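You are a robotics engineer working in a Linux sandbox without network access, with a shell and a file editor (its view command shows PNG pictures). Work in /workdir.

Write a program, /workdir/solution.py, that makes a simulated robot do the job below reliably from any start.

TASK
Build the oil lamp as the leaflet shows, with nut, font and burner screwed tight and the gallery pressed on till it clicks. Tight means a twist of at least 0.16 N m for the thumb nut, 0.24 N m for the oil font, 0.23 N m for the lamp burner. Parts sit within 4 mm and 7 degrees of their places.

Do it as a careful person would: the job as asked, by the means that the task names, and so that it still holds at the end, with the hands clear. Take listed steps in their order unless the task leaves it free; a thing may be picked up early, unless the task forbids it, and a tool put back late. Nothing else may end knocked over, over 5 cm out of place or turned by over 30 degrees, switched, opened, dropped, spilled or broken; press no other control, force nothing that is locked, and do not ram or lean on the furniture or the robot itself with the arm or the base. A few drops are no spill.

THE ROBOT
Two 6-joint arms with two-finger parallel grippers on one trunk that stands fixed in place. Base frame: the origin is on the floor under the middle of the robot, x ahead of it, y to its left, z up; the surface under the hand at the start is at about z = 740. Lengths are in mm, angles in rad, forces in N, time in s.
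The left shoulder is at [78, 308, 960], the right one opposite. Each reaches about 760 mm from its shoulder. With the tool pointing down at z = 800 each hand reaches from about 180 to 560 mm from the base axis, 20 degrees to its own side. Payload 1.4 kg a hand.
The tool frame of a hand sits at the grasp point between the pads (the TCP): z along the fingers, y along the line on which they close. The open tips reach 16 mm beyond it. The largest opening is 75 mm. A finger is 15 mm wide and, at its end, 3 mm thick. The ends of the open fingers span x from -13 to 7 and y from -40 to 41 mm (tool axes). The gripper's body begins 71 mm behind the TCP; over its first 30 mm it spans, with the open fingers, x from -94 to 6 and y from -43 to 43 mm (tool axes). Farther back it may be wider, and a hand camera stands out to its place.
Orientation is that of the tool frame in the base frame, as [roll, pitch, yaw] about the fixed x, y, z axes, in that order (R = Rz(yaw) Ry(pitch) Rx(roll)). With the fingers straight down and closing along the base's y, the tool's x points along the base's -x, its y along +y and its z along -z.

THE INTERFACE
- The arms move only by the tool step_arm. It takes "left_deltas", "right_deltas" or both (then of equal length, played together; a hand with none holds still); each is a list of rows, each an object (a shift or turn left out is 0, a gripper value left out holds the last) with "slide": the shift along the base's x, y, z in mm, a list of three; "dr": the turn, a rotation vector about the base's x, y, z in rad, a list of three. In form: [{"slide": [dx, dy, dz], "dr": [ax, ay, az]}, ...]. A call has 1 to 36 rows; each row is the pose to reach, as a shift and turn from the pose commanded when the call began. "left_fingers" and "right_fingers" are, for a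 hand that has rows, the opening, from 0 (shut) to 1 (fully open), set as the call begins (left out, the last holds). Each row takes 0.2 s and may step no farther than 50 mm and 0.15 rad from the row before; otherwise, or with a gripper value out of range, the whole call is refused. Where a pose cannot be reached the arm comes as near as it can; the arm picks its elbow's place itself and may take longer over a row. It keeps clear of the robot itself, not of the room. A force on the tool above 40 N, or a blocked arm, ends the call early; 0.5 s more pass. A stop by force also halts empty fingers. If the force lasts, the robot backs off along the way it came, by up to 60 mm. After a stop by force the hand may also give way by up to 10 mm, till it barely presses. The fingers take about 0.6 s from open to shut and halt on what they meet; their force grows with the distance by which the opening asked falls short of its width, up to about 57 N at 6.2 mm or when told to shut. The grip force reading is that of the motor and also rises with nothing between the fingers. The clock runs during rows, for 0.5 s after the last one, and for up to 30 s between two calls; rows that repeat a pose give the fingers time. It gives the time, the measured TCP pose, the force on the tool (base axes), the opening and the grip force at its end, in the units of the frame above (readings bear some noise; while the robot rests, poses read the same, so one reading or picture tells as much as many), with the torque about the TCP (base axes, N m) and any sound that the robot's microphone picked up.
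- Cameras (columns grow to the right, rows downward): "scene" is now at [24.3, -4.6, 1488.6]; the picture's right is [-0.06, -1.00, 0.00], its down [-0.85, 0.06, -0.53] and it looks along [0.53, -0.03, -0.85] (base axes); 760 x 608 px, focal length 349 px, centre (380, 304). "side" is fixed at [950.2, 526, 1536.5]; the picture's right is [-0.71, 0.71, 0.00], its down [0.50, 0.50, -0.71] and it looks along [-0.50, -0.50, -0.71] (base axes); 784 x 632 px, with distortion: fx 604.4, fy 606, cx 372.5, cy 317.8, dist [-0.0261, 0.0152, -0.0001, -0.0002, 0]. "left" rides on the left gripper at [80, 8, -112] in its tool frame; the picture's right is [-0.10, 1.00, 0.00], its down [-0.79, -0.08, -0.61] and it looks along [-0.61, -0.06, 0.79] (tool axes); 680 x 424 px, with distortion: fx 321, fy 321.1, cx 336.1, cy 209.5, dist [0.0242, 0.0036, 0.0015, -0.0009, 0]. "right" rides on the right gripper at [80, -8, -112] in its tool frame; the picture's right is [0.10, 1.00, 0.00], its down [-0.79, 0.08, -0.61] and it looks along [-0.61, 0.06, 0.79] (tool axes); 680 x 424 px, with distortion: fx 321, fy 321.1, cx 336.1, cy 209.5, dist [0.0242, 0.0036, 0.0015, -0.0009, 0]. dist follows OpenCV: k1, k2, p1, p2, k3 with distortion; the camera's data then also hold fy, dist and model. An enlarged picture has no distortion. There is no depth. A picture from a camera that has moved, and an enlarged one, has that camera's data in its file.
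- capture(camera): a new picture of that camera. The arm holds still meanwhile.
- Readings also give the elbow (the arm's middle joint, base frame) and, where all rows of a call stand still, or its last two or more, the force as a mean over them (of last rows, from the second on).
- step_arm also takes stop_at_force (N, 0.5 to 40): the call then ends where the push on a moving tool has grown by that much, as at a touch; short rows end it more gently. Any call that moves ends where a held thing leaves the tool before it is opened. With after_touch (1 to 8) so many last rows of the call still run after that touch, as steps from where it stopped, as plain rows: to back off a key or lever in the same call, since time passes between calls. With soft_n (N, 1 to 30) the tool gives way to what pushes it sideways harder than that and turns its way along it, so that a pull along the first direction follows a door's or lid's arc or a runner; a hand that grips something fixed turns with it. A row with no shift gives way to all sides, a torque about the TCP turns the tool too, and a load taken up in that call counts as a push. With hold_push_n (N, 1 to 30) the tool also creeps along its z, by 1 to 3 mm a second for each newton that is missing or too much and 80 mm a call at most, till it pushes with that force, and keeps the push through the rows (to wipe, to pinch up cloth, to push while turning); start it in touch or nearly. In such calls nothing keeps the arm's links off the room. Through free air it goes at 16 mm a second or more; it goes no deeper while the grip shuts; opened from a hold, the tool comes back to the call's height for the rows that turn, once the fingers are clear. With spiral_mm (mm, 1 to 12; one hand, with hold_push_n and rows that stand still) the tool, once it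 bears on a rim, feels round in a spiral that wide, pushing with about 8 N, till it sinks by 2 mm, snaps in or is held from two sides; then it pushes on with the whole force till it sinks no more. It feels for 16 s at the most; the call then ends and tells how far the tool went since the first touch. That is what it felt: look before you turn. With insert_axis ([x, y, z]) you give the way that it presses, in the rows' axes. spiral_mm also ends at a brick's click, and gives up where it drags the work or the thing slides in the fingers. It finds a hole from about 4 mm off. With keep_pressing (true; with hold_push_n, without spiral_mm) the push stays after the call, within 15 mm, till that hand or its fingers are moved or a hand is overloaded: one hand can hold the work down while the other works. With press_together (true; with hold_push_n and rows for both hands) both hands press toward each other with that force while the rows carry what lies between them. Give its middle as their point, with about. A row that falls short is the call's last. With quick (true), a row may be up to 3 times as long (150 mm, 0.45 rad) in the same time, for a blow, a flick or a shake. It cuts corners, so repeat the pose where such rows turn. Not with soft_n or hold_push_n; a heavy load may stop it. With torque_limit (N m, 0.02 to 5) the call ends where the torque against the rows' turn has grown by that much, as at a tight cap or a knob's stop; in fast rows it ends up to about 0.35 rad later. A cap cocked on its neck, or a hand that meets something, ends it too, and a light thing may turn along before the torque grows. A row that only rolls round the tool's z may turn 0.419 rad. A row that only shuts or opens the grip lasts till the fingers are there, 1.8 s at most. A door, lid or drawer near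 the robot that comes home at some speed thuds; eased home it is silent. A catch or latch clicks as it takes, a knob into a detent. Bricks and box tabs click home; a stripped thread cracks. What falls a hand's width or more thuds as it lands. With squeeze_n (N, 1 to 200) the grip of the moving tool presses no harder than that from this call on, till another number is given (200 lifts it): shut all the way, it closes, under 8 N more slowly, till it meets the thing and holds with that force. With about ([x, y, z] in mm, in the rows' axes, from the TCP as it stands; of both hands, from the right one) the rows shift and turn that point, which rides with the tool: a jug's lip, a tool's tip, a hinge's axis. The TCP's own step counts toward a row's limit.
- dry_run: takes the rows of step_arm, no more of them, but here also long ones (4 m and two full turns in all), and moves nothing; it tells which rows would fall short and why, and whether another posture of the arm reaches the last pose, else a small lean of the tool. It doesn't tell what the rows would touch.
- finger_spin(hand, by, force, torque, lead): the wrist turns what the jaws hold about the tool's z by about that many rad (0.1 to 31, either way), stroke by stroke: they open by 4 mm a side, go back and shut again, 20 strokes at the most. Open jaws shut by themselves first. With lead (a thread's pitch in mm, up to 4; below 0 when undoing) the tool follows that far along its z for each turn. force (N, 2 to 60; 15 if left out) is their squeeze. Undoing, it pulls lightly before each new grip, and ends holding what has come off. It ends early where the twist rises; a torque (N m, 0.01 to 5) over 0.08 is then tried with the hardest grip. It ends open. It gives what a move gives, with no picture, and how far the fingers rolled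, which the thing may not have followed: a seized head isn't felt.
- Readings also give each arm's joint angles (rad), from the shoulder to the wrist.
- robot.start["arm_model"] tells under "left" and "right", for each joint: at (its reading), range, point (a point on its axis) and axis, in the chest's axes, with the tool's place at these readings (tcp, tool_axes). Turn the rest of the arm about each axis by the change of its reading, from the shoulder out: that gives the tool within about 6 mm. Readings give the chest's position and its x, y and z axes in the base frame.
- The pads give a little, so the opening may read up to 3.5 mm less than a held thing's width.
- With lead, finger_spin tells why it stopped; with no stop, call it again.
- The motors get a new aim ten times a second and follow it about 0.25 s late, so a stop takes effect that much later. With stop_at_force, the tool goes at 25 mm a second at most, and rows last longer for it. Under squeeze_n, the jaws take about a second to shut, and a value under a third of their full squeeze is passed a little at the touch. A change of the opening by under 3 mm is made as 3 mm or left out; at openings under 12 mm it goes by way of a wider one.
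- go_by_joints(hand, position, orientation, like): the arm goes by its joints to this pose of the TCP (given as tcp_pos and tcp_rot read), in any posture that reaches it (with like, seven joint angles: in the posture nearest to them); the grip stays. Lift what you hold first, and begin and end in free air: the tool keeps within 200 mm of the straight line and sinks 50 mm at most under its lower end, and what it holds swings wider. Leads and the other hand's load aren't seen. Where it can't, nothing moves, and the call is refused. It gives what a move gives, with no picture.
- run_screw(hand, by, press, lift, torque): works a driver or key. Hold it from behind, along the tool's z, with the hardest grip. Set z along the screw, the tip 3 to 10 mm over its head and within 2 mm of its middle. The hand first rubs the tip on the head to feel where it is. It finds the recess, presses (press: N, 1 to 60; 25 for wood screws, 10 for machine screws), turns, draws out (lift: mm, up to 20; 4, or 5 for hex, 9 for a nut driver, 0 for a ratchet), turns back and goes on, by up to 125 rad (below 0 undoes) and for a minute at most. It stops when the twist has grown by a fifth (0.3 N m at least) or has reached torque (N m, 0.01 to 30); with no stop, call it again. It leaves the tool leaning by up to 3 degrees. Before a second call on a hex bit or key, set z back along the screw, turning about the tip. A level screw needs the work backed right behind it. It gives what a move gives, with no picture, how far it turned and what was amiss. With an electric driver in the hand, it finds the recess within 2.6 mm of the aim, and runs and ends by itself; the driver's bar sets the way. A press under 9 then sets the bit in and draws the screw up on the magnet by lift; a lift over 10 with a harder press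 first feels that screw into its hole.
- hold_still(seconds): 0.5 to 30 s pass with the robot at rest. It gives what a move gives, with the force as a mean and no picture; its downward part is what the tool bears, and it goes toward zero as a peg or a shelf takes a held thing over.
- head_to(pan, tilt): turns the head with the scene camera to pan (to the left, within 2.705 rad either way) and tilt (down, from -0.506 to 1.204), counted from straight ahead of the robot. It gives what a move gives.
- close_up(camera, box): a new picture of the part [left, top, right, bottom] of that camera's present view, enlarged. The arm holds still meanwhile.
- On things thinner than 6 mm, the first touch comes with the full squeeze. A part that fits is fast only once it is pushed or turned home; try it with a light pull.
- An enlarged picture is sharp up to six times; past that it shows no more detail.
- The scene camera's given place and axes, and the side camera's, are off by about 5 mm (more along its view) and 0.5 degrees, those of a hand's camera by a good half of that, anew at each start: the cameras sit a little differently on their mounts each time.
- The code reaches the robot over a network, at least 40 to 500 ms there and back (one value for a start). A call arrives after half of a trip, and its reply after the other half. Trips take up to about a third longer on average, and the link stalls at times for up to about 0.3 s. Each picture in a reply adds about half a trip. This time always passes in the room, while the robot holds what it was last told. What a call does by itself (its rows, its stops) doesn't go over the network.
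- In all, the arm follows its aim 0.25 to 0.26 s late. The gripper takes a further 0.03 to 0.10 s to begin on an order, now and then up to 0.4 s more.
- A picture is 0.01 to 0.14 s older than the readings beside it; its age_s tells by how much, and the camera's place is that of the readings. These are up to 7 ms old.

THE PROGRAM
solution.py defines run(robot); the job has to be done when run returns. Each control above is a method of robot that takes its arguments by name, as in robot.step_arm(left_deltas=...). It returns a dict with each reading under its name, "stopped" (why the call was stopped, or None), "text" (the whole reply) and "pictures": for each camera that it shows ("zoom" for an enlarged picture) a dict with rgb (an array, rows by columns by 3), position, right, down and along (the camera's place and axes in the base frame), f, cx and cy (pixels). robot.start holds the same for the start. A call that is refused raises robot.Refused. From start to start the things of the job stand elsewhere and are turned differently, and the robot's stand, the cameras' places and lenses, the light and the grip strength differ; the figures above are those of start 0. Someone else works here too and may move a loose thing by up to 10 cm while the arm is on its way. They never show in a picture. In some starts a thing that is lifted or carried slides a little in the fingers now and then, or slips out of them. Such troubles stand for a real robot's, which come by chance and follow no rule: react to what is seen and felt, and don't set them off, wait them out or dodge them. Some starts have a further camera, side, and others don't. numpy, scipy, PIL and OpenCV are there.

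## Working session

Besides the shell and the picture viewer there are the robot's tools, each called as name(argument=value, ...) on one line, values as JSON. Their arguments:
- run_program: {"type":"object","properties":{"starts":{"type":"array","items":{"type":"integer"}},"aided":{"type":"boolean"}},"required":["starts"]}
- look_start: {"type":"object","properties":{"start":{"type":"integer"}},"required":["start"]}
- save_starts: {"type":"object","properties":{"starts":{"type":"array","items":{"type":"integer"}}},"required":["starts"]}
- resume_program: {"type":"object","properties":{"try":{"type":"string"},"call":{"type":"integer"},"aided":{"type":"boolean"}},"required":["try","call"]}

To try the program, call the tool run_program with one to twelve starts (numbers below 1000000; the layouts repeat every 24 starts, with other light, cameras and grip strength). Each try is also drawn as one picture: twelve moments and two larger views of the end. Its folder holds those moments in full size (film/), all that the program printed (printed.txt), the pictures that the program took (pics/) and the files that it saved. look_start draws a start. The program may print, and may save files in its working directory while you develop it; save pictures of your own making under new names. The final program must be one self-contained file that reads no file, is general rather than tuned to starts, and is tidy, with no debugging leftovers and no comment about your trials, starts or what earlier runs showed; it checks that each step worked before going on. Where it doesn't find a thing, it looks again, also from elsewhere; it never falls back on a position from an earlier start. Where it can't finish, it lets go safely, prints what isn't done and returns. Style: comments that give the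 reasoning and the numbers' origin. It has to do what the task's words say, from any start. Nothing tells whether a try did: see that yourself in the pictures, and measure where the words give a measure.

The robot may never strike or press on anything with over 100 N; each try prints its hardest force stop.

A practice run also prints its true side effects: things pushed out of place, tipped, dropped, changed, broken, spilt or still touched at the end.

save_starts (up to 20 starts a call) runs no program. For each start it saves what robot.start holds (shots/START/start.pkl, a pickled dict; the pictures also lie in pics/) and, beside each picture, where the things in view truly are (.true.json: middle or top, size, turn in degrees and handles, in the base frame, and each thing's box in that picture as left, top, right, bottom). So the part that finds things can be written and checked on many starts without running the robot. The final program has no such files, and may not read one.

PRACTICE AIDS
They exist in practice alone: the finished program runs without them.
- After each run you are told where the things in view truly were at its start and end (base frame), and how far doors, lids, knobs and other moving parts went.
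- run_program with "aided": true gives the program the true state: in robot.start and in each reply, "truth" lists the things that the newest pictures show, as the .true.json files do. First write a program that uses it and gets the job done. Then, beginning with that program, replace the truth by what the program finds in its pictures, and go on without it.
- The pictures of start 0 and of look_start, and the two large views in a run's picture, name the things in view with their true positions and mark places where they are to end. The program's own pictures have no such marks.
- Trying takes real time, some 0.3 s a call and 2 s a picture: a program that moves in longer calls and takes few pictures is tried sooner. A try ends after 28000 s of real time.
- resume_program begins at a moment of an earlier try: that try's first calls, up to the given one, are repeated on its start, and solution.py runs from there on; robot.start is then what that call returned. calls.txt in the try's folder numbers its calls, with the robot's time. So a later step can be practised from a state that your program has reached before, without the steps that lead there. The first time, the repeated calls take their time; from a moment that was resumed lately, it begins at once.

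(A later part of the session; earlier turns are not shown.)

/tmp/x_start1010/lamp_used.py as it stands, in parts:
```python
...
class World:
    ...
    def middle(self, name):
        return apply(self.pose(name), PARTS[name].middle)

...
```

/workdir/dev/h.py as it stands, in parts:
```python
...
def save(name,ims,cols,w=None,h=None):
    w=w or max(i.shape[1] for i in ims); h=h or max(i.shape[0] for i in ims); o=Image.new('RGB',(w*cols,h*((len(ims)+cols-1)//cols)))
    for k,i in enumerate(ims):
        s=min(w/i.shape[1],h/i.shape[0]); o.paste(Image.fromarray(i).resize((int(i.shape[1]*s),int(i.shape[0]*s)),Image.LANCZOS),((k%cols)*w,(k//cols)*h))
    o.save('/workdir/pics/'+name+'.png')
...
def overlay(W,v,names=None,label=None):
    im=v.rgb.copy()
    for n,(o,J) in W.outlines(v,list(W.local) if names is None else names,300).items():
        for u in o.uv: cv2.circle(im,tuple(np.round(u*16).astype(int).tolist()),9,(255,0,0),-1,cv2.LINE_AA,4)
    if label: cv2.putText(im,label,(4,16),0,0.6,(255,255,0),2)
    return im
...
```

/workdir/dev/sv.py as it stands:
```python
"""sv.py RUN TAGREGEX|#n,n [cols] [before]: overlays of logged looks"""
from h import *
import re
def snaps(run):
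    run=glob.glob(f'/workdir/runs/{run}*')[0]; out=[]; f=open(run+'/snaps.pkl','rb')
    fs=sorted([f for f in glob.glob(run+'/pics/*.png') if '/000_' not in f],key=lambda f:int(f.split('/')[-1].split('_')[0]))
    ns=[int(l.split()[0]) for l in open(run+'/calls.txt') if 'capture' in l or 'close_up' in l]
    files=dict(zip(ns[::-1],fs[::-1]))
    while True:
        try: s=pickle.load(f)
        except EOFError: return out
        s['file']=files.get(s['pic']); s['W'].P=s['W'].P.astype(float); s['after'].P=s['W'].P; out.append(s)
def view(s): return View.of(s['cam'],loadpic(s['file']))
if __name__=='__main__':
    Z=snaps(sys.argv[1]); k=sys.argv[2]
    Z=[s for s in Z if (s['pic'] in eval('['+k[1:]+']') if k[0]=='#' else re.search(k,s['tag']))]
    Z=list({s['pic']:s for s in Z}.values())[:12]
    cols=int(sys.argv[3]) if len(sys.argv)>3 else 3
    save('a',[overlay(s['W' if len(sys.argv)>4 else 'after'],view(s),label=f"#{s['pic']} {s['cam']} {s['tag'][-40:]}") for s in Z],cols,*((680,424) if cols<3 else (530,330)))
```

run_program(starts=[49,51,52,54,56,59,1008,1010,1013,1015,1017,1018], aided=true)

```text
start 49: the program ran to its end; ended at 2288 s after 1468 calls; force stops 0; side effects: none; picture: runs/030_start49/film.png
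truly, at the start (base frame, mm): lamp base middle [466.0, 24.0, 824.0], turned -92.0 degrees; foot dome middle [392.0, 341.0, 750.0], turned 164.0 degrees; black ring middle [274.0, -213.0, 747.0], turned 14.0 degrees; lamp stem middle [487.0, 357.0, 759.0], turned -67.0 degrees; brass ring middle [270.0, 334.0, 746.0], turned 10.0 degrees; glass bead middle [410.0, -399.0, 752.0], turned -46.0 degrees; brass cup middle [358.0, -161.0, 747.0], turned -140.0 degrees; shade holder middle [579.0, -234.0, 753.0], turned -86.0 degrees; round wick middle [440.0, 231.0, 752.0], turned -9.0 degrees; flame spreader middle [610.0, 42.0, 754.0], turned -176.0 degrees; glass chimney middle [299.0, 63.0, 796.0], turned -67.0 degrees; lamp shade middle [694.0, 222.0, 778.0], turned 77.0 degrees; shade crown middle [451.0, -103.0, 749.0], turned -128.0 degrees; thumb nut middle [671.0, 398.0, 746.0], turned 7.0 degrees; oil font middle [440.0, 158.0, 776.0], turned 14.0 degrees; lamp burner middle [397.0, -304.0, 760.0], turned 132.0 degrees
truly, at the end (base frame, mm): lamp base middle [412.0, 3.0, 824.0], turned -102.0 degrees; foot dome middle [413.0, 3.0, 770.0], turned 121.0 degrees; black ring middle [412.0, 2.0, 787.0], turned 95.0 degrees; lamp stem middle [412.0, 3.0, 813.0], turned -117.0 degrees; brass ring middle [412.0, 3.0, 838.0], turned -104.0 degrees; glass bead middle [412.0, 3.0, 856.0], turned 9.0 degrees; brass cup middle [412.0, 3.0, 875.0], turned -94.0 degrees; shade holder middle [411.0, 3.0, 959.0], turned -72.0 degrees; round wick middle [412.0, 3.0, 986.0], turned -47.0 degrees; flame spreader middle [412.0, 2.0, 999.0], turned 170.0 degrees; glass chimney middle [411.0, 3.0, 1038.0], turned -80.0 degrees; lamp shade middle [413.0, 4.0, 1002.0],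 turned 42.0 degrees; shade crown middle [413.0, 4.0, 1043.0], turned -115.0 degrees; thumb nut middle [412.0, 3.0, 889.0], turned -67.0 degrees; oil font middle [412.0, 3.0, 932.0], turned -9.0 degrees; lamp burner middle [407.0, 4.0, 979.0], turned 164.0 degrees
125 Trouble: the black ring is not where it should be. @ add/fetch/take/pick/check
334 Trouble: the wick is no longer where it was. @ add/put_on/check
The lamp is built.
calls 1468 t 2286.7 MB 421

start 51: the program ran to its end; ended at 1882 s after 1501 calls; force stops 0; side effects: none; picture: runs/030_start51/film.png
truly, at the start (base frame, mm): lamp base middle [411.0, 117.0, 824.0], turned 169.0 degrees; foot dome middle [341.0, 260.0, 750.0], turned -63.0 degrees; black ring middle [608.0, 201.0, 747.0], turned 127.0 degrees; lamp stem middle [423.0, 603.0, 759.0], turned -115.0 degrees; brass ring middle [540.0, 461.0, 746.0], turned -4.0 degrees; glass bead middle [551.0, 312.0, 752.0], turned 67.0 degrees; brass cup middle [636.0, 126.0, 747.0], turned -166.0 degrees; shade holder middle [583.0, -171.0, 753.0], turned 9.0 degrees; round wick middle [395.0, 500.0, 752.0], turned 124.0 degrees; flame spreader middle [538.0, -20.0, 754.0], turned -175.0 degrees; glass chimney middle [515.0, 399.0, 796.0], turned -82.0 degrees; lamp shade middle [673.0, 452.0, 778.0], turned 25.0 degrees; shade crown middle [418.0, -243.0, 749.0], turned 105.0 degrees; thumb nut middle [444.0, 234.0, 746.0], turned 95.0 degrees; oil font middle [685.0, 289.0, 776.0], turned -148.0 degrees; lamp burner middle [415.0, -39.0, 760.0], turned -50.0 degrees
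truly, at the end (base frame, mm): lamp base middle [368.0, 29.0, 824.0], turned 143.0 degrees; foot dome middle [368.0, 29.0, 770.0], turned -100.0 degrees; black ring middle [369.0, 29.0, 787.0], turned 68.0 degrees; lamp stem middle [369.0, 28.0, 813.0], turned 153.0 degrees; brass ring middle [369.0, 29.0, 838.0], turned -85.0 degrees; glass bead middle [369.0, 29.0, 856.0], turned 18.0 degrees; brass cup middle [368.0, 28.0, 875.0], turned 157.0 degrees; shade holder middle [369.0, 29.0, 959.0], turned -1.0 degrees; round wick middle [368.0, 29.0, 986.0], turned 49.0 degrees; flame spreader middle [368.0, 29.0, 999.0], turned -157.0 degrees; glass chimney middle [369.0, 29.0, 1038.0], turned -131.0 degrees; lamp shade middle [369.0, 29.0, 1002.0], turned -25.0 degrees; shade crown middle [369.0, 30.0, 1043.0], turned 146.0 degrees; thumb nut middle [368.0, 29.0, 889.0], turned 53.0 degrees; oil font middle [368.0, 29.0, 932.0], turned 140.0 degrees; lamp burner middle [371.0, 24.0, 979.0], turned -65.0 degrees
144 Trouble: the chimney is no longer where it was. @ add/put_on/check
196 Trouble: the brass ring is no longer where it was. @ add/put_on/check
470 Trouble: the wick is no longer where it was. @ add/put_on/check
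788 Trouble: the wick is no longer where it was. @ add/put_on/check
The lamp is built.
calls 1501 t 1881.8 MB 420

start 52: the program ran to its end; ended at 1905 s after 1446 calls; force stops 0; side effects: none; picture: runs/030_start52/film.png
truly, at the start (base frame, mm): lamp base middle [541.0, 112.0, 824.0], turned -172.0 degrees; foot dome middle [381.0, 343.0, 750.0], turned -178.0 degrees; black ring middle [614.0, -63.0, 747.0], turned 58.0 degrees; lamp stem middle [362.0, 510.0, 759.0], turned -30.0 degrees; brass ring middle [280.0, 77.0, 746.0], turned 40.0 degrees; glass bead middle [480.0, 252.0, 752.0], turned -21.0 degrees; brass cup middle [290.0, 203.0, 747.0], turned 29.0 degrees; shade holder middle [589.0, -193.0, 753.0], turned -83.0 degrees; round wick middle [437.0, 395.0, 752.0], turned 3.0 degrees; flame spreader middle [693.0, 117.0, 754.0], turned 129.0 degrees; glass chimney middle [521.0, 379.0, 796.0], turned -130.0 degrees; lamp shade middle [670.0, 494.0, 778.0], turned 92.0 degrees; shade crown middle [317.0, -280.0, 749.0], turned 56.0 degrees; thumb nut middle [367.0, 169.0, 746.0], turned 55.0 degrees; oil font middle [568.0, 254.0, 776.0], turned 106.0 degrees; lamp burner middle [372.0, 70.0, 760.0], turned 6.0 degrees
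truly, at the end (base frame, mm): lamp base middle [385.0, 9.0, 824.0], turned 157.0 degrees; foot dome middle [385.0, 9.0, 770.0], turned 123.0 degrees; black ring middle [385.0, 9.0, 787.0], turned 75.0 degrees; lamp stem middle [385.0, 8.0, 813.0], turned -117.0 degrees; brass ring middle [385.0, 9.0, 838.0], turned 8.0 degrees; glass bead middle [384.0, 9.0, 856.0], turned -93.0 degrees; brass cup middle [384.0, 9.0, 875.0], turned -130.0 degrees; shade holder middle [385.0, 8.0, 959.0], turned 18.0 degrees; round wick middle [385.0, 8.0, 986.0], turned -49.0 degrees; flame spreader middle [385.0, 8.0, 999.0], turned 92.0 degrees; glass chimney middle [384.0, 8.0, 1038.0], turned 173.0 degrees; lamp shade middle [386.0, 6.0, 1002.0], turned 22.0 degrees; shade crown middle [386.0, 6.0, 1043.0], turned 78.0 degrees; thumb nut middle [385.0, 9.0, 889.0], turned 13.0 degrees; oil font middle [385.0, 9.0, 932.0], turned 62.0 degrees; lamp burner middle [390.0, 9.0, 979.0], turned -1.0 degrees
266 Trouble: the burner is no longer where it was. @ add/put_on/check
385 Trouble: the nut is not where it should be. @ add/fetch/take/pick/check
687 Trouble: the burner is no longer where it was. @ add/put_on/check
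Not done: gallery.
calls 1446 t 1904.4 MB 420

start 54: the program ran to its end; ended at 1852 s after 1339 calls; force stops 0; side effects: none; picture: runs/030_start54/film.png
truly, at the start (base frame, mm): lamp base middle [480.0, 140.0, 824.0], turned -90.0 degrees; foot dome middle [304.0, 341.0, 750.0], turned 59.0 degrees; black ring middle [339.0, -140.0, 747.0], turned 19.0 degrees; lamp stem middle [443.0, 444.0, 759.0], turned -33.0 degrees; brass ring middle [380.0, 265.0, 746.0], turned 159.0 degrees; glass bead middle [320.0, -22.0, 752.0], turned 5.0 degrees; brass cup middle [344.0, 78.0, 747.0], turned -165.0 degrees; shade holder middle [567.0, -172.0, 753.0], turned 147.0 degrees; round wick middle [640.0, 275.0, 752.0], turned -177.0 degrees; flame spreader middle [583.0, 335.0, 754.0], turned 75.0 degrees; glass chimney middle [309.0, 194.0, 796.0], turned 85.0 degrees; lamp shade middle [575.0, 491.0, 778.0], turned -128.0 degrees; shade crown middle [370.0, -227.0, 749.0], turned -3.0 degrees; thumb nut middle [320.0, 430.0, 746.0], turned -133.0 degrees; oil font middle [483.0, 338.0, 776.0], turned -84.0 degrees; lamp burner middle [619.0, 170.0, 760.0], turned 174.0 degrees
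truly, at the end (base frame, mm): lamp base middle [365.0, 40.0, 824.0], turned -120.0 degrees; foot dome middle [365.0, 39.0, 770.0], turned -41.0 degrees; black ring middle [364.0, 40.0, 787.0], turned 33.0 degrees; lamp stem middle [365.0, 40.0, 813.0], turned -100.0 degrees; brass ring middle [365.0, 39.0, 838.0], turned 115.0 degrees; glass bead middle [365.0, 40.0, 856.0], turned 10.0 degrees; brass cup middle [365.0, 40.0, 875.0], turned -168.0 degrees; shade holder middle [365.0, 41.0, 959.0], turned -37.0 degrees; round wick middle [365.0, 39.0, 986.0], turned 136.0 degrees; flame spreader middle [364.0, 39.0, 999.0], turned 31.0 degrees; glass chimney middle [365.0, 39.0, 1038.0], turned 72.0 degrees; lamp shade middle [365.0, 39.0, 1002.0], turned 174.0 degrees; shade crown middle [366.0, 39.0, 1043.0], turned 19.0 degrees; thumb nut middle [365.0, 40.0, 889.0], turned 109.0 degrees; oil font middle [365.0, 40.0, 932.0], turned -137.0 degrees; lamp burner middle [362.0, 45.0, 979.0], turned 121.0 degrees
Not done: gallery.
calls 1339 t 1851.8 MB 420

start 56: the program ran to its end; ended at 1787 s after 1321 calls; force stops 0; side effects: none; picture: runs/030_start56/film.png
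truly, at the start (base frame, mm): lamp base middle [426.0, 9.0, 824.0], turned -6.0 degrees; foot dome middle [630.0, 107.0, 750.0], turned 84.0 degrees; black ring middle [319.0, -160.0, 747.0], turned -172.0 degrees; lamp stem middle [475.0, 401.0, 759.0], turned 83.0 degrees; brass ring middle [274.0, -69.0, 746.0], turned -176.0 degrees; glass bead middle [326.0, -446.0, 752.0], turned -32.0 degrees; brass cup middle [549.0, -20.0, 747.0], turned 180.0 degrees; shade holder middle [598.0, -326.0, 753.0], turned -139.0 degrees; round wick middle [310.0, 319.0, 752.0], turned 125.0 degrees; flame spreader middle [627.0, -77.0, 754.0], turned 47.0 degrees; glass chimney middle [308.0, 59.0, 796.0], turned -40.0 degrees; lamp shade middle [691.0, 288.0, 778.0], turned 44.0 degrees; shade crown middle [453.0, -174.0, 749.0], turned -166.0 degrees; thumb nut middle [344.0, 138.0, 746.0], turned -148.0 degrees; oil font middle [484.0, 177.0, 776.0], turned -52.0 degrees; lamp burner middle [638.0, -15.0, 760.0], turned 70.0 degrees
truly, at the end (base frame, mm): lamp base middle [426.0, 11.0, 824.0], turned -10.0 degrees; foot dome middle [426.0, 11.0, 770.0], turned 40.0 degrees; black ring middle [426.0, 11.0, 787.0], turned -155.0 degrees; lamp stem middle [426.0, 11.0, 813.0], turned 28.0 degrees; brass ring middle [426.0, 11.0, 838.0], turned -155.0 degrees; glass bead middle [426.0, 12.0, 856.0], turned 26.0 degrees; brass cup middle [426.0, 11.0, 875.0], turned 122.0 degrees; shade holder middle [426.0, 12.0, 959.0], turned -134.0 degrees; round wick middle [426.0, 11.0, 986.0], turned 32.0 degrees; flame spreader middle [425.0, 11.0, 999.0], turned 71.0 degrees; glass chimney middle [425.0, 11.0, 1038.0], turned -38.0 degrees; lamp shade middle [426.0, 10.0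, 1002.0], turned 1.0 degrees; shade crown middle [426.0, 10.0, 1043.0], turned -175.0 degrees; thumb nut middle [426.0, 11.0, 889.0], turned -172.0 degrees; oil font middle [426.0, 11.0, 932.0], turned -83.0 degrees; lamp burner middle [429.0, 15.0, 979.0], turned 54.0 degrees
The lamp is built.
calls 1321 t 1786.3 MB 420

start 59: the program ran to its end; ended at 2013 s after 1493 calls; force stops 0; side effects: none; picture: runs/030_start59/film.png
truly, at the start (base frame, mm): lamp base middle [478.0, 40.0, 824.0], turned -90.0 degrees; foot dome middle [297.0, 212.0, 750.0], turned 155.0 degrees; black ring middle [385.0, -180.0, 747.0], turned 107.0 degrees; lamp stem middle [314.0, 322.0, 759.0], turned -78.0 degrees; brass ring middle [461.0, 300.0, 746.0], turned -129.0 degrees; glass bead middle [305.0, -126.0, 752.0], turned 94.0 degrees; brass cup middle [386.0, 208.0, 747.0], turned 22.0 degrees; shade holder middle [567.0, -358.0, 753.0], turned 130.0 degrees; round wick middle [551.0, 144.0, 752.0], turned 168.0 degrees; flame spreader middle [247.0, -48.0, 754.0], turned -145.0 degrees; glass chimney middle [372.0, 31.0, 796.0], turned -3.0 degrees; lamp shade middle [569.0, 281.0, 778.0], turned 13.0 degrees; shade crown middle [494.0, -204.0, 749.0], turned -110.0 degrees; thumb nut middle [506.0, 416.0, 746.0], turned 119.0 degrees; oil font middle [617.0, 26.0, 776.0], turned -49.0 degrees; lamp burner middle [358.0, -38.0, 760.0], turned -175.0 degrees
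truly, at the end (base frame, mm): lamp base middle [382.0, 3.0, 824.0], turned -102.0 degrees; foot dome middle [383.0, 3.0, 770.0], turned 131.0 degrees; black ring middle [383.0, 3.0, 787.0], turned 127.0 degrees; lamp stem middle [382.0, 2.0, 813.0], turned -169.0 degrees; brass ring middle [382.0, 2.0, 838.0], turned -154.0 degrees; glass bead middle [382.0, 3.0, 856.0], turned 115.0 degrees; brass cup middle [383.0, 3.0, 875.0], turned -2.0 degrees; shade holder middle [382.0, 3.0, 959.0], turned -147.0 degrees; round wick middle [382.0, 3.0, 986.0], turned 143.0 degrees; flame spreader middle [382.0, 3.0, 999.0], turned -115.0 degrees; glass chimney middle [383.0, 4.0, 1038.0], turned -8.0 degrees; lamp shade middle [382.0, 1.0, 1002.0], turned -33.0 degrees; shade crown middle [382.0, 2.0, 1043.0], turned -78.0 degrees; thumb nut middle [382.0, 3.0, 889.0], turned 50.0 degrees; oil font middle [382.0, 3.0, 932.0], turned -106.0 degrees; lamp burner middle [377.0, 5.0, 979.0], turned 163.0 degrees
248 Trouble: the chimney is no longer where it was. @ add/put_on/check
426 Trouble: the chimney is no longer where it was. @ add/put_on/check
741 Trouble: the chimney is no longer where it was. @ add/put_on/check
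Not done: gallery.
calls 1493 t 2013.1 MB 420

start 1008: the program ran to its end; ended at 1920 s after 1324 calls; force stops 1, the hardest at 40 N; side effects: none; picture: runs/030_start1008/film.png
truly, at the start (base frame, mm): lamp base middle [593.0, 67.0, 824.0], turned -72.0 degrees; foot dome middle [484.0, 388.0, 750.0], turned -5.0 degrees; black ring middle [368.0, 57.0, 747.0], turned 159.0 degrees; lamp stem middle [673.0, 360.0, 759.0], turned -79.0 degrees; brass ring middle [289.0, 294.0, 746.0], turned 173.0 degrees; glass bead middle [266.0, 27.0, 752.0], turned 69.0 degrees; brass cup middle [349.0, -230.0, 747.0], turned -121.0 degrees; shade holder middle [561.0, -246.0, 753.0], turned 46.0 degrees; round wick middle [516.0, 305.0, 752.0], turned -45.0 degrees; flame spreader middle [684.0, -103.0, 754.0], turned 172.0 degrees; glass chimney middle [302.0, 386.0, 796.0], turned -102.0 degrees; lamp shade middle [613.0, 248.0, 778.0], turned 103.0 degrees; shade crown middle [320.0, -426.0, 749.0], turned 124.0 degrees; thumb nut middle [378.0, 348.0, 746.0], turned 137.0 degrees; oil font middle [415.0, 194.0, 776.0], turned -20.0 degrees; lamp burner middle [420.0, -327.0, 760.0], turned -121.0 degrees
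truly, at the end (base frame, mm): 
95 Trouble: FORCED drop of dome at [ 29.9 213.4  90.2]. @ add/put_on/bring_near/travel/sweep
297 Trouble: no hand can get at the dome. @ add/fetch/take
485 Trouble: the dome is not where it should be. @ add/fetch/take/move_aside/fetch/take/pick/check
702 Trouble: no hand can get at the dome. @ add/fetch/take
940 Trouble: FORCED drop of black ring at [ 39.4  33.1 237.1]. @ add/put_on/travel/sweep
1058 Trouble: the left arm stopped: stopped in row 1 (left hand): the force on the tool passed its limit at 40 N (the readings are from after the stop); the commanded pose is now the measured one. @ add/fetch/take/pick/grasp/settle/glide/follow/send
1235 Trouble: FORCED drop of nut at [  2.1  86.9 144.2]. @ add/put_on/travel/sweep
1255 Trouble: the nut is no longer where it was. @ add/check
1274 Trouble: no hand can get at the nut. @ add/fetch/take/move_aside/fetch/take
1287 Trouble: no hand can get at the nut. @ add/fetch/take/move_aside/fetch/take
1296 Trouble: no hand can get at the nut. @ add/fetch/take/move_aside/fetch/take
1305 Trouble: no hand can get at the nut. @ add/fetch/take/move_aside/fetch/take
1314 Trouble: no hand can get at the nut. @ add/fetch/take/move_aside/fetch/take
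1323 Trouble: no hand can get at the nut. @ add/fetch/take/move_aside/fetch/take
Not done: nut, font, holder, burner, wick, gallery, spreader, chimney, shade, crown.
calls 1324 t 1894.6 MB 420

start 1010: the program ran to its end; ended at 1356 s after 873 calls; force stops 0; side effects: none; picture: runs/030_start1010/film.png
truly, at the start (base frame, mm): lamp base middle [545.0, 199.0, 824.0], turned 173.0 degrees; foot dome middle [391.0, 219.0, 750.0], turned -89.0 degrees; black ring middle [603.0, -79.0, 747.0], turned -171.0 degrees; lamp stem middle [371.0, 373.0, 759.0], turned 97.0 degrees; brass ring middle [495.0, 502.0, 746.0], turned -54.0 degrees; glass bead middle [355.0, -74.0, 752.0], turned 172.0 degrees; brass cup middle [414.0, -2.0, 747.0], turned -96.0 degrees; shade holder middle [621.0, -240.0, 753.0], turned 95.0 degrees; round wick middle [352.0, 438.0, 752.0], turned -118.0 degrees; flame spreader middle [535.0, 56.0, 754.0], turned -48.0 degrees; glass chimney middle [678.0, 100.0, 796.0], turned 108.0 degrees; lamp shade middle [617.0, 408.0, 778.0], turned 18.0 degrees; shade crown middle [307.0, -226.0, 749.0], turned -66.0 degrees; thumb nut middle [436.0, 467.0, 746.0], turned 0.0 degrees; oil font middle [376.0, 94.0, 776.0], turned 124.0 degrees; lamp burner middle [484.0, -53.0, 760.0], turned -86.0 degrees
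truly, at the end (base frame, mm): lamp base middle [371.0, 49.0, 824.0], turned 136.0 degrees; foot dome middle [371.0, 49.0, 770.0], turned -156.0 degrees; black ring middle [371.0, 49.0, 787.0], turned -147.0 degrees; lamp stem middle [371.0, 50.0, 813.0], turned 35.0 degrees; brass ring middle [371.0, 50.0, 838.0], turned -116.0 degrees; glass bead middle [371.0, 50.0, 856.0], turned -177.0 degrees; brass cup middle [371.0, 50.0, 875.0], turned -81.0 degrees; shade holder middle [621.0, -240.0, 753.0], turned 95.0 degrees; round wick middle [352.0, 438.0, 752.0], turned -118.0 degrees; flame spreader middle [509.0, -152.0, 754.0], turned -81.0 degrees; glass chimney middle [678.0, 100.0, 796.0], turned 108.0 degrees; lamp shade middle [617.0, 408.0, 778.0], turned 18.0 degrees; shade crown middle [307.0, -226.0, 749.0], turned -66.0 degrees; thumb nut middle [371.0, 49.0, 889.0], turned -88.0 degrees; oil font middle [752.0, 23.0, 770.0], turned -5.0 degrees; lamp burner middle [484.0, -53.0, 760.0], turned -86.0 degrees
91 Trouble: the cup is not where it should be. @ site_base/move_aside/fetch/take/pick/check
181 Trouble: FORCED drop of dome at [118.3  24.3  95.7]. @ add/put_on/travel/sweep
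201 Trouble: the brass ring is no longer where it was. @ add/check
230 Trouble: the nut is no longer where it was. @ add/put_on/check
794 Trouble: FORCED drop of font at [ 10.9 -11.9 192.5]. @ add/put_on/travel/sweep
813 Trouble: no hand can get at the font. @ add/fetch/take/move_aside/fetch/take
826 Trouble: no hand can get at the font. @ add/fetch/take/move_aside/fetch/take
835 Trouble: no hand can get at the font. @ add/fetch/take/move_aside/fetch/take
844 Trouble: no hand can get at the font. @ add/fetch/take/move_aside/fetch/take
854 Trouble: no hand can get at the font. @ add/fetch/take/move_aside/fetch/take
863 Trouble: no hand can get at the font. @ add/fetch/take/move_aside/fetch/take
872 Trouble: no hand can get at the font. @ add/fetch/take/move_aside/fetch/take
Not done: font, holder, burner, wick, gallery, spreader, chimney, shade, crown.
calls 873 t 1311.5 MB 421

start 1013: the program ran to its end; ended at 2251 s after 1702 calls; force stops 0; side effects: none; picture: runs/030_start1013/film.png
truly, at the start (base frame, mm): lamp base middle [394.0, 198.0, 824.0], turned 125.0 degrees; foot dome middle [289.0, 373.0, 750.0], turned -148.0 degrees; black ring middle [277.0, 23.0, 747.0], turned -145.0 degrees; lamp stem middle [251.0, 228.0, 759.0], turned -100.0 degrees; brass ring middle [388.0, 394.0, 746.0], turned 110.0 degrees; glass bead middle [353.0, 22.0, 752.0], turned -118.0 degrees; brass cup middle [243.0, -72.0, 747.0], turned -126.0 degrees; shade holder middle [547.0, -111.0, 753.0], turned 175.0 degrees; round wick middle [335.0, 578.0, 752.0], turned 78.0 degrees; flame spreader middle [449.0, -140.0, 754.0], turned -104.0 degrees; glass chimney middle [267.0, 479.0, 796.0], turned 179.0 degrees; lamp shade middle [652.0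, 465.0, 778.0], turned -114.0 degrees; shade crown middle [421.0, -62.0, 749.0], turned -96.0 degrees; thumb nut middle [356.0, 508.0, 746.0], turned -43.0 degrees; oil font middle [587.0, 188.0, 776.0], turned -54.0 degrees; lamp burner middle [334.0, -48.0, 760.0], turned -179.0 degrees
truly, at the end (base frame, mm): lamp base middle [333.0, 57.0, 824.0], turned 113.0 degrees; foot dome middle [333.0, 57.0, 770.0], turned 113.0 degrees; black ring middle [332.0, 57.0, 787.0], turned -107.0 degrees; lamp stem middle [332.0, 57.0, 813.0], turned -123.0 degrees; brass ring middle [333.0, 58.0, 838.0], turned 21.0 degrees; glass bead middle [333.0, 58.0, 856.0], turned 28.0 degrees; brass cup middle [333.0, 58.0, 875.0], turned -92.0 degrees; shade holder middle [333.0, 58.0, 959.0], turned -135.0 degrees; round wick middle [333.0, 57.0, 986.0], turned 72.0 degrees; flame spreader middle [332.0, 58.0, 999.0], turned -71.0 degrees; glass chimney middle [332.0, 57.0, 1038.0], turned 89.0 degrees; lamp shade middle [333.0, 59.0, 1002.0], turned -162.0 degrees; shade crown middle [333.0, 58.0, 1043.0], turned -75.0 degrees; thumb nut middle [333.0, 57.0, 889.0], turned -154.0 degrees; oil font middle [333.0, 57.0, 932.0], turned -88.0 degrees; lamp burner middle [328.0, 59.0, 979.0], turned 163.0 degrees
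107 Trouble: the burner is no longer where it was. @ site_base/take/pick/check
198 Trouble: FORCED drop of black ring at [ -21.8 -131.5  112.8]. @ add/put_on/travel/sweep
302 Trouble: the black ring does not go on. @ add/put_on
441 Trouble: the wick is no longer where it was. @ add/put_on/check
536 Trouble: FORCED drop of bead at [ 16.2  11.5 198.9]. @ add/put_on/travel/sweep
572 Trouble: the wick is no longer where it was. @ add/put_on/check
1384 Trouble: FORCED drop of wick at [ 63.2 -10.6 330.7]. @ add/put_on/travel/sweep
1416 Trouble: the wick is not where it should be. @ add/fetch/take/move_aside/fetch/take/pick/check
The lamp is built.
calls 1702 t 2251.2 MB 423

start 1015: the program ran to its end; ended at 1872 s after 886 calls; force stops 0; side effects: oillamp knop on the floor; picture: runs/030_start1015/film.png
truly, at the start (base frame, mm): lamp base middle [628.0, 58.0, 824.0], turned -86.0 degrees; foot dome middle [635.0, 221.0, 750.0], turned 174.0 degrees; black ring middle [416.0, -121.0, 747.0], turned -45.0 degrees; lamp stem middle [584.0, 348.0, 759.0], turned 24.0 degrees; brass ring middle [490.0, 59.0, 746.0], turned -69.0 degrees; glass bead middle [345.0, -6.0, 752.0], turned 110.0 degrees; brass cup middle [444.0, -257.0, 747.0], turned 71.0 degrees; shade holder middle [596.0, -303.0, 753.0], turned 107.0 degrees; round wick middle [501.0, 149.0, 752.0], turned 10.0 degrees; flame spreader middle [548.0, -48.0, 754.0], turned -74.0 degrees; glass chimney middle [450.0, 202.0, 796.0], turned -89.0 degrees; lamp shade middle [716.0, 370.0, 778.0], turned -4.0 degrees; shade crown middle [347.0, -342.0, 749.0], turned 1.0 degrees; thumb nut middle [391.0, 321.0, 746.0], turned 153.0 degrees; oil font middle [335.0, 82.0, 776.0],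 turned 92.0 degrees; lamp burner middle [484.0, -48.0, 760.0], turned 87.0 degrees
truly, at the end (base frame, mm): lamp base middle [411.0, 29.0, 824.0], turned -105.0 degrees; foot dome middle [412.0, 29.0, 770.0], turned 114.0 degrees; black ring middle [411.0, 29.0, 787.0], turned -68.0 degrees; lamp stem middle [618.0, -150.0, 762.0], turned -108.0 degrees; brass ring middle [-219.0, -1098.0, 6.0], turned 143.0 degrees; glass bead middle [353.0, 178.0, 752.0], turned 133.0 degrees; brass cup middle [444.0, -257.0, 747.0], turned 71.0 degrees; shade holder middle [596.0, -303.0, 753.0], turned 107.0 degrees; round wick middle [501.0, 149.0, 752.0], turned 10.0 degrees; flame spreader middle [501.0, -168.0, 754.0], turned -74.0 degrees; glass chimney middle [450.0, 202.0, 796.0], turned -89.0 degrees; lamp shade middle [716.0, 370.0, 778.0], turned -4.0 degrees; shade crown middle [347.0, -342.0, 749.0], turned 1.0 degrees; thumb nut middle [391.0, 321.0, 746.0], turned 153.0 degrees; oil font middle [396.0, 434.0, 776.0], turned 147.0 degrees; lamp burner middle [481.0, 307.0, 760.0], turned 135.0 degrees
168 Trouble: the left arm stopped: stopped in row 11 (left hand): the held thing left the tool; the commanded pose is now the measured one. @ site_base/set_down/hop/follow/send
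344 Trouble: FORCED drop of brass ring at [ 19.6 -40.9 199.4]. @ add/put_on/travel/sweep
382 Trouble: the brass ring and the lamp are not where they should be. @ add/put_on/look_twice
385 Trouble: the left arm stopped: stopped in row 8 (left hand): the held thing left the tool; the commanded pose is now the measured one. @ free_hands/set_down/travel/sweep/follow/send
493 Trouble: the brass ring is not to be found. @ add/fetch/take
592 Trouble: the brass ring is not to be found. @ add/fetch/take
689 Trouble: the brass ring is not to be found. @ add/fetch/take
786 Trouble: the brass ring is not to be found. @ add/fetch/take
885 Trouble: the brass ring is not to be found. @ add/fetch/take
Not done: brass ring, bead, cup, nut, font, holder, burner, wick, gallery, spreader, chimney, shade, crown.
calls 886 t 1871.1 MB 422

start 1017: the program ran to its end; ended at 2258 s after 1865 calls; force stops 0; side effects: none; picture: runs/030_start1017/film.png
truly, at the start (base frame, mm): lamp base middle [710.0, 98.0, 824.0], turned -104.0 degrees; foot dome middle [574.0, 148.0, 750.0], turned 167.0 degrees; black ring middle [641.0, -196.0, 747.0], turned 46.0 degrees; lamp stem middle [504.0, 143.0, 759.0], turned 84.0 degrees; brass ring middle [442.0, 160.0, 746.0], turned -77.0 degrees; glass bead middle [475.0, -94.0, 752.0], turned 150.0 degrees; brass cup middle [396.0, -183.0, 747.0], turned 82.0 degrees; shade holder middle [648.0, -346.0, 753.0], turned -109.0 degrees; round wick middle [480.0, 239.0, 752.0], turned 63.0 degrees; flame spreader middle [527.0, 57.0, 754.0], turned -63.0 degrees; glass chimney middle [425.0, 474.0, 796.0], turned 111.0 degrees; lamp shade middle [659.0, 324.0, 778.0], turned 4.0 degrees; shade crown middle [738.0, -183.0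, 749.0], turned 42.0 degrees; thumb nut middle [644.0, 445.0, 746.0], turned -172.0 degrees; oil font middle [524.0, 357.0, 776.0], turned 58.0 degrees; lamp burner middle [396.0, 53.0, 760.0], turned -141.0 degrees
truly, at the end (base frame, mm): lamp base middle [418.0, 38.0, 824.0], turned -116.0 degrees; foot dome middle [418.0, 38.0, 770.0], turned 152.0 degrees; black ring middle [418.0, 38.0, 787.0], turned 77.0 degrees; lamp stem middle [418.0, 38.0, 813.0], turned 69.0 degrees; brass ring middle [419.0, 38.0, 838.0], turned -93.0 degrees; glass bead middle [419.0, 39.0, 856.0], turned -179.0 degrees; brass cup middle [418.0, 38.0, 875.0], turned 101.0 degrees; shade holder middle [419.0, 38.0, 959.0], turned -61.0 degrees; round wick middle [418.0, 38.0, 986.0], turned 157.0 degrees; flame spreader middle [418.0, 39.0, 999.0], turned -42.0 degrees; glass chimney middle [419.0, 38.0, 1038.0], turned 47.0 degrees; lamp shade middle [418.0, 39.0, 1002.0], turned -31.0 degrees; shade crown middle [418.0, 39.0, 1043.0], turned 86.0 degrees; thumb nut middle [418.0, 38.0, 889.0], turned 125.0 degrees; oil font middle [418.0, 38.0, 932.0], turned 23.0 degrees; lamp burner middle [413.0, 36.0, 979.0], turned -161.0 degrees
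90 Trouble: the burner is not where it should be. @ site_base/move_aside/fetch/take/pick/check
234 Trouble: the burner is no longer where it was. @ add/put_on/check
427 Trouble: the burner is no longer where it was. @ add/put_on/check
484 Trouble: FORCED drop of bead at [-96.1 -29.3 102.9]. @ add/put_on/travel/sweep
504 Trouble: the burner is no longer where it was. @ add/check
925 Trouble: FORCED drop of font at [171.5   7.9  42.8]. @ add/put_on/bring_near/travel/sweep
1165 Trouble: FORCED drop of holder at [-181.2 -295.2   40. ]. @ add/put_on/bring_near/travel/sweep
1515 Trouble: FORCED drop of gallery at [-151.2 -160.6   25.5]. @ add/put_on/bring_near/travel/sweep
1670 Trouble: the chimney does not sit right. @ add
1796 Trouble: FORCED drop of crown at [-105.8 -363.2   36.6]. @ add/put_on/bring_near/travel/sweep
The lamp is built.
calls 1865 t 2257.6 MB 419

start 1018: the program ran to its end; ended at 1235 s after 691 calls; force stops 0; side effects: oillamp nut on the floor; picture: runs/030_start1018/film.png
truly, at the start (base frame, mm): lamp base middle [372.0, 123.0, 824.0], turned 169.0 degrees; foot dome middle [327.0, 287.0, 750.0], turned 42.0 degrees; black ring middle [587.0, -6.0, 747.0], turned -71.0 degrees; lamp stem middle [245.0, 316.0, 759.0], turned 120.0 degrees; brass ring middle [325.0, 423.0, 746.0], turned -174.0 degrees; glass bead middle [263.0, -265.0, 752.0], turned -112.0 degrees; brass cup middle [526.0, 86.0, 747.0], turned -123.0 degrees; shade holder middle [530.0, -188.0, 753.0], turned -31.0 degrees; round wick middle [428.0, 399.0, 752.0], turned 57.0 degrees; flame spreader middle [437.0, 235.0, 754.0], turned -13.0 degrees; glass chimney middle [557.0, 228.0, 796.0], turned 73.0 degrees; lamp shade middle [621.0,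 353.0, 778.0], turned -89.0 degrees; shade crown middle [342.0, -88.0, 749.0], turned 89.0 degrees; thumb nut middle [520.0, 459.0, 746.0], turned -53.0 degrees; oil font middle [495.0, 326.0, 776.0], turned -175.0 degrees; lamp burner middle [422.0, -320.0, 760.0], turned -105.0 degrees
truly, at the end (base frame, mm): lamp base middle [352.0, 57.0, 824.0], turned 168.0 degrees; foot dome middle [352.0, 57.0, 770.0], turned 30.0 degrees; black ring middle [352.0, 57.0, 787.0], turned -55.0 degrees; lamp stem middle [353.0, 57.0, 813.0], turned 75.0 degrees; brass ring middle [352.0, 56.0, 838.0], turned 106.0 degrees; glass bead middle [352.0, 56.0, 856.0], turned -88.0 degrees; brass cup middle [353.0, 57.0, 875.0], turned -147.0 degrees; shade holder middle [530.0, -188.0, 753.0], turned -31.0 degrees; round wick middle [428.0, 399.0, 752.0], turned 57.0 degrees; flame spreader middle [437.0, 235.0, 754.0], turned -13.0 degrees; glass chimney middle [520.0, 220.0, 796.0], turned 61.0 degrees; lamp shade middle [621.0, 353.0, 778.0], turned -89.0 degrees; shade crown middle [342.0, -88.0, 749.0], turned 89.0 degrees; thumb nut middle [1263.0, -416.0, 6.0], turned 180.0 degrees; oil font middle [495.0, 326.0, 776.0], turned -175.0 degrees; lamp burner middle [422.0, -320.0, 760.0], turned -105.0 degrees
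364 Trouble: FORCED drop of nut at [ 56.4 -63.1 172.1]. @ add/put_on/travel/sweep
559 Trouble: the nut is not where it should be. @ add/fetch/take/pick/check
623 Trouble: the fingers did not close on the nut. @ add/fetch/take/pick/grasp
650 Trouble: no hand can get at the nut. @ add/fetch/take/move_aside/fetch/take
663 Trouble: no hand can get at the nut. @ add/fetch/take/move_aside/fetch/take
672 Trouble: no hand can get at the nut. @ add/fetch/take/move_aside/fetch/take
681 Trouble: no hand can get at the nut. @ add/fetch/take/move_aside/fetch/take
690 Trouble: no hand can get at the nut. @ add/fetch/take/move_aside/fetch/take
Not done: nut, font, holder, burner, wick, gallery, spreader, chimney, shade, crown.
calls 691 t 1214.0 MB 420
```

```bash
cd /workdir
for s in 49 51 52 59 1013 1017; do echo == $s; grep -B3 "no longer where" runs/030_start$s/log.txt | grep -v "  mv" | cut -c1-330; done
```

```text
== 49
 332   552 LOOK#332 left add/fetch/check_hold holde:0.82 burne:0.80 crown:0.93 cup:0.93 | max move (2.2, 'cup')
 333   552 LOOK#333 scene add/put_on/check/look leafl:0.97 shade:0.88 holde:0.82 burne:0.55 galle:0.93 chimn:0.63 sprea:0.59 wick:0.00 nut:0.88 crown:0.91 | max move (0.1, 'nut')
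 334   552 LOOK#334 scene add/put_on/check/close_look/look wick:0.14 | max move (0.0, 'wick')
 334   552 !!!! Trouble: the wick is no longer where it was. @ add/put_on/check
== 51
 143   203 LOOK#143 scene add/put_on/check/look leafl:0.96 holde:0.80 block:0.83 crown:0.97 stem:0.35 galle:0.87 chimn:0.29 bead:0.64 sprea:0.88 burne:0.57 base:0.61 dome:0.88 | max move (0.1, 'stem')
 144   203 LOOK#144 scene add/put_on/check/close_look/look chimn:0.38 bead:0.92 burne:0.82 | max move (0.1, 'chimney')
 144   203 !!!! Trouble: the chimney is no longer where it was. @ add/put_on/check
--
 194   293 LOOK#194 left add/fetch/check_hold leafl:1.00 holde:0.82 block:0.95 cup:0.77 sprea:0.80 base:0.43 black:0.88 | max move (1.3, 'black ring')
 195   293 LOOK#195 scene add/put_on/check/look leafl:0.97 holde:0.81 block:0.83 crown:0.97 cup:0.73 galle:0.93 brass:0.00 bead:0.64 sprea:0.91 burne:0.58 base:0.57 dome:0.73 chimn:0.38 | max move (0.2, 'dome')
 196   293 LOOK#196 scene add/put_on/check/close_look/look brass:0.11 bead:0.90 burne:0.87 chimn:0.47 | max move (0.2, 'chimney')
 196   293 !!!! Trouble: the brass ring is no longer where it was. @ add/put_on/check
--
 469   622 LOOK#469 scene add/put_on/check/look leafl:0.98 shade:0.88 holde:0.81 font:0.92 block:0.83 crown:0.95 galle:0.85 wick:0.08 sprea:0.91 burne:0.54 base:0.73 dome:0.79 cup:0.86 | max move (0.1, 'cup')
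 470   622 LOOK#470 scene add/put_on/check/close_look/look wick:0.19 | max move (0.0, 'wick')
 470   622 !!!! Trouble: the wick is no longer where it was. @ add/put_on/check
--
 787  1032 LOOK#787 scene add/put_on/check/look leafl:0.98 holde:0.82 block:0.83 crown:0.97 galle:0.91 sprea:0.88 burne:0.59 base:0.72 dome:0.79 chimn:0.54 cup:0.91 wick:0.19 nut:0.77 font:0.97 | max move (0.5, 'font')
 788  1032 LOOK#788 scene add/put_on/check/close_look/look chimn:0.49 wick:0.28 | max move (0.0, 'wick')
 788  1032 !!!! Trouble: the wick is no longer where it was. @ add/put_on/check
== 52
 265   367 LOOK#265 scene add/put_on/check/look leafl:0.95 holde:0.78 block:0.86 crown:0.93 cup:0.93 galle:0.88 sprea:0.47 wick:0.74 nut:0.83 burne:0.04 base:0.67 dome:0.71 stem:0.94 brass:0.77 | max move (0.1, 'leaflet')
 266   367 LOOK#266 scene add/put_on/check/close_look/look chimn:0.81 wick:0.97 burne:0.23 | max move (0.0, 'wick')
 266   367 !!!! Trouble: the burner is no longer where it was. @ add/put_on/check
--
 686   924 LOOK#686 scene add/put_on/check/look leafl:0.95 holde:0.78 block:0.86 crown:0.95 galle:0.85 chimn:0.66 sprea:0.62 wick:0.79 base:0.68 dome:0.71 stem:0.94 burne:0.11 cup:0.90 nut:0.80 font:0.95 | max move (0.6, 'font')
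 687   924 LOOK#687 scene add/put_on/check/close_look/look chimn:0.63 wick:0.96 burne:0.23 | max move (0.0, 'wick')
 687   924 !!!! Trouble: the burner is no longer where it was. @ add/put_on/check
== 59
 247   349 LOOK#247 scene add/put_on/check/look leafl:0.95 holde:0.83 block:0.92 font:0.95 crown:0.92 cup:0.90 galle:0.90 bead:0.82 sprea:1.00 burne:0.51 chimn:0.12 base:0.67 dome:0.78 stem:0.79 | max move (0.1, 'stem')
 248   349 LOOK#248 scene add/put_on/check/close_look/look nut:0.86 burne:0.74 chimn:0.30 | max move (0.0, 'nut')
 248   349 !!!! Trouble: the chimney is no longer where it was. @ add/put_on/check
--
 425   580 LOOK#425 scene add/put_on/check/look leafl:0.94 holde:0.82 block:0.92 font:0.95 crown:0.90 galle:0.90 sprea:1.00 burne:0.54 base:0.66 dome:0.75 chimn:0.19 cup:0.92 | max move (0.1, 'spreader')
 426   580 LOOK#426 scene add/put_on/check/close_look/look burne:0.81 chimn:0.31 | max move (0.1, 'burner')
 426   580 !!!! Trouble: the chimney is no longer where it was. @ add/put_on/check
--
 740  1034 LOOK#740 scene add/put_on/check/look leafl:0.92 shade:0.81 holde:0.84 block:0.89 crown:0.90 galle:0.90 sprea:1.00 base:0.70 dome:0.81 cup:0.94 chimn:0.12 nut:0.75 font:1.00 | max move (0.6, 'font')
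 741  1034 LOOK#741 scene add/put_on/check/close_look/look chimn:0.08 | max move (0.0, 'chimney')
 741  1034 !!!! Trouble: the chimney is no longer where it was. @ add/put_on/check
== 1013
 106   189 LOOK#106 left site_base/take/pick/check/look leafl:0.94 base:0.78 holde:0.80 block:0.93 font:0.93 shade:0.77 crown:0.93 sprea:0.83 burne:0.03 | max move (0.7, 'base')
 107   189 LOOK#107 scene site_base/take/pick/check/close_look/look base:0.78 font:0.97 brass:0.89 burne:0.00 bead:0.76 | max move (0.5, 'base')
 107   189 !!!! Trouble: the burner is no longer where it was. @ site_base/take/pick/check
--
 440   590 LOOK#440 scene add/put_on/check/look leafl:0.95 holde:0.78 block:0.87 font:0.94 shade:0.88 crown:0.94 cup:0.84 galle:0.86 chimn:0.58 nut:0.94 wick:0.07 sprea:0.78 base:0.62 dome:0.75 stem:0.65 | max move (0.0, 'wick')
 441   590 LOOK#441 scene add/put_on/check/close_look/look chimn:0.53 nut:0.91 wick:0.23 | max move (0.1, 'nut')
 441   590 !!!! Trouble: the wick is no longer where it was. @ add/put_on/check
--
 571   758 LOOK#571 scene add/put_on/check/look leafl:0.95 holde:0.81 block:0.87 font:0.93 shade:0.87 crown:0.96 cup:0.87 galle:0.86 chimn:0.47 nut:0.94 sprea:0.88 base:0.61 dome:0.73 stem:0.93 wick:0.17 brass:0.79 | max move (0.0, 'wick')
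 572   758 LOOK#572 scene add/put_on/check/close_look/look chimn:0.58 nut:0.86 wick:0.31 | max move (0.2, 'chimney')
 572   758 !!!! Trouble: the wick is no longer where it was. @ add/put_on/check
== 1017
 233   315 LOOK#233 scene add/put_on/check/look leafl:0.95 shade:0.93 font:0.93 cup:0.92 chimn:0.80 bead:0.66 wick:0.82 brass:0.76 nut:0.94 stem:0.92 sprea:0.69 burne:0.02 base:0.70 dome:0.76 | max move (0.1, 'shade')
 234   315 LOOK#234 scene add/put_on/check/close_look/look cup:0.89 burne:0.16 | max move (0.0, 'cup')
 234   315 !!!! Trouble: the burner is no longer where it was. @ add/put_on/check
--
 425   530 LOOK#425 right add/fetch/check_hold leafl:0.82 shade:0.75 block:0.97 crown:0.91 galle:0.71 base:0.71 bead:0.91 | max move (0.4, 'bead')
 426   530 LOOK#426 scene add/put_on/check/look leafl:0.95 shade:0.96 block:0.81 font:0.93 crown:1.00 galle:0.78 chimn:0.84 wick:0.82 nut:0.94 sprea:0.75 base:0.70 dome:0.84 burne:0.17 stem:0.84 brass:0.71 | max move (0.1, 'stem')
 427   530 LOOK#427 scene add/put_on/check/close_look/look cup:0.86 burne:0.35 | max move (0.0, 'cup')
 427   530 !!!! Trouble: the burner is no longer where it was. @ add/put_on/check
--
 502   630 EXAMINED bead True err [-4.4 -0.9 -0. ] tilt 0.0/0 [346.0, -134.0, 752.0]
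 503   630 LOOK#503 scene add/check/look leafl:0.94 shade:0.93 font:0.84 crown:0.89 chimn:0.77 wick:0.85 nut:0.91 sprea:0.72 base:0.63 dome:0.81 stem:0.79 brass:0.71 burne:0.29 bead:0.82 | max move (0.2, 'spreader')
 504   630 LOOK#504 scene add/check/close_look/look burne:0.29 | max move (0.0, 'burner')
 504   630 !!!! Trouble: the burner is no longer where it was. @ add/check
```

```bash
cd /workdir/dev; cat > mv.py <<'EOF'
"""mv.py RUN:#n ... -> overlays from several runs"""
from sv import *
ims=[]
for a in sys.argv[2:]:
    run,k=a.split(':'); Z={s['pic']:s for s in snaps(run)}
    for n in map(int,k.split(',')):
        s=Z[n]; ims.append(overlay(s['after'],view(s),label=f"{run} #{n} {s['cam']} {s['tag'][-30:]}"))
        print(run,n,{k:(np.round(s['after'].middle(k)-s['truth'][k]['centre'],0).tolist()) for k in s['shares'] if k in s['truth'] and s['shares'][k]<0.45})
c=int(sys.argv[1]); save('a',ims,c,*((680,500) if c<3 else (500,400)))
EOF
python mv.py 3 030_start49:334 030_start51:144,196,470,788 030_start52:266,687 030_start59:248,741
```

```text
030_start49 334 {'wick': [2.0, 5.0, 1.0]}
030_start51 144 {'chimney': [-1.0, 1.0, 0.0]}
030_start51 196 {'brass ring': [-2.0, 2.0, -0.0]}
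030_start51 470 {'wick': [-3.0, 2.0, 0.0]}
030_start51 788 {'wick': [-1.0, 2.0, 0.0]}
030_start52 266 {'burner': [-7.0, 2.0, 1.0]}
030_start52 687 {'burner': [-7.0, 4.0, -0.0]}
030_start59 248 {'chimney': [3.0, 3.0, 0.0]}
030_start59 741 {'chimney': [3.0, 5.0, 0.0]}
```

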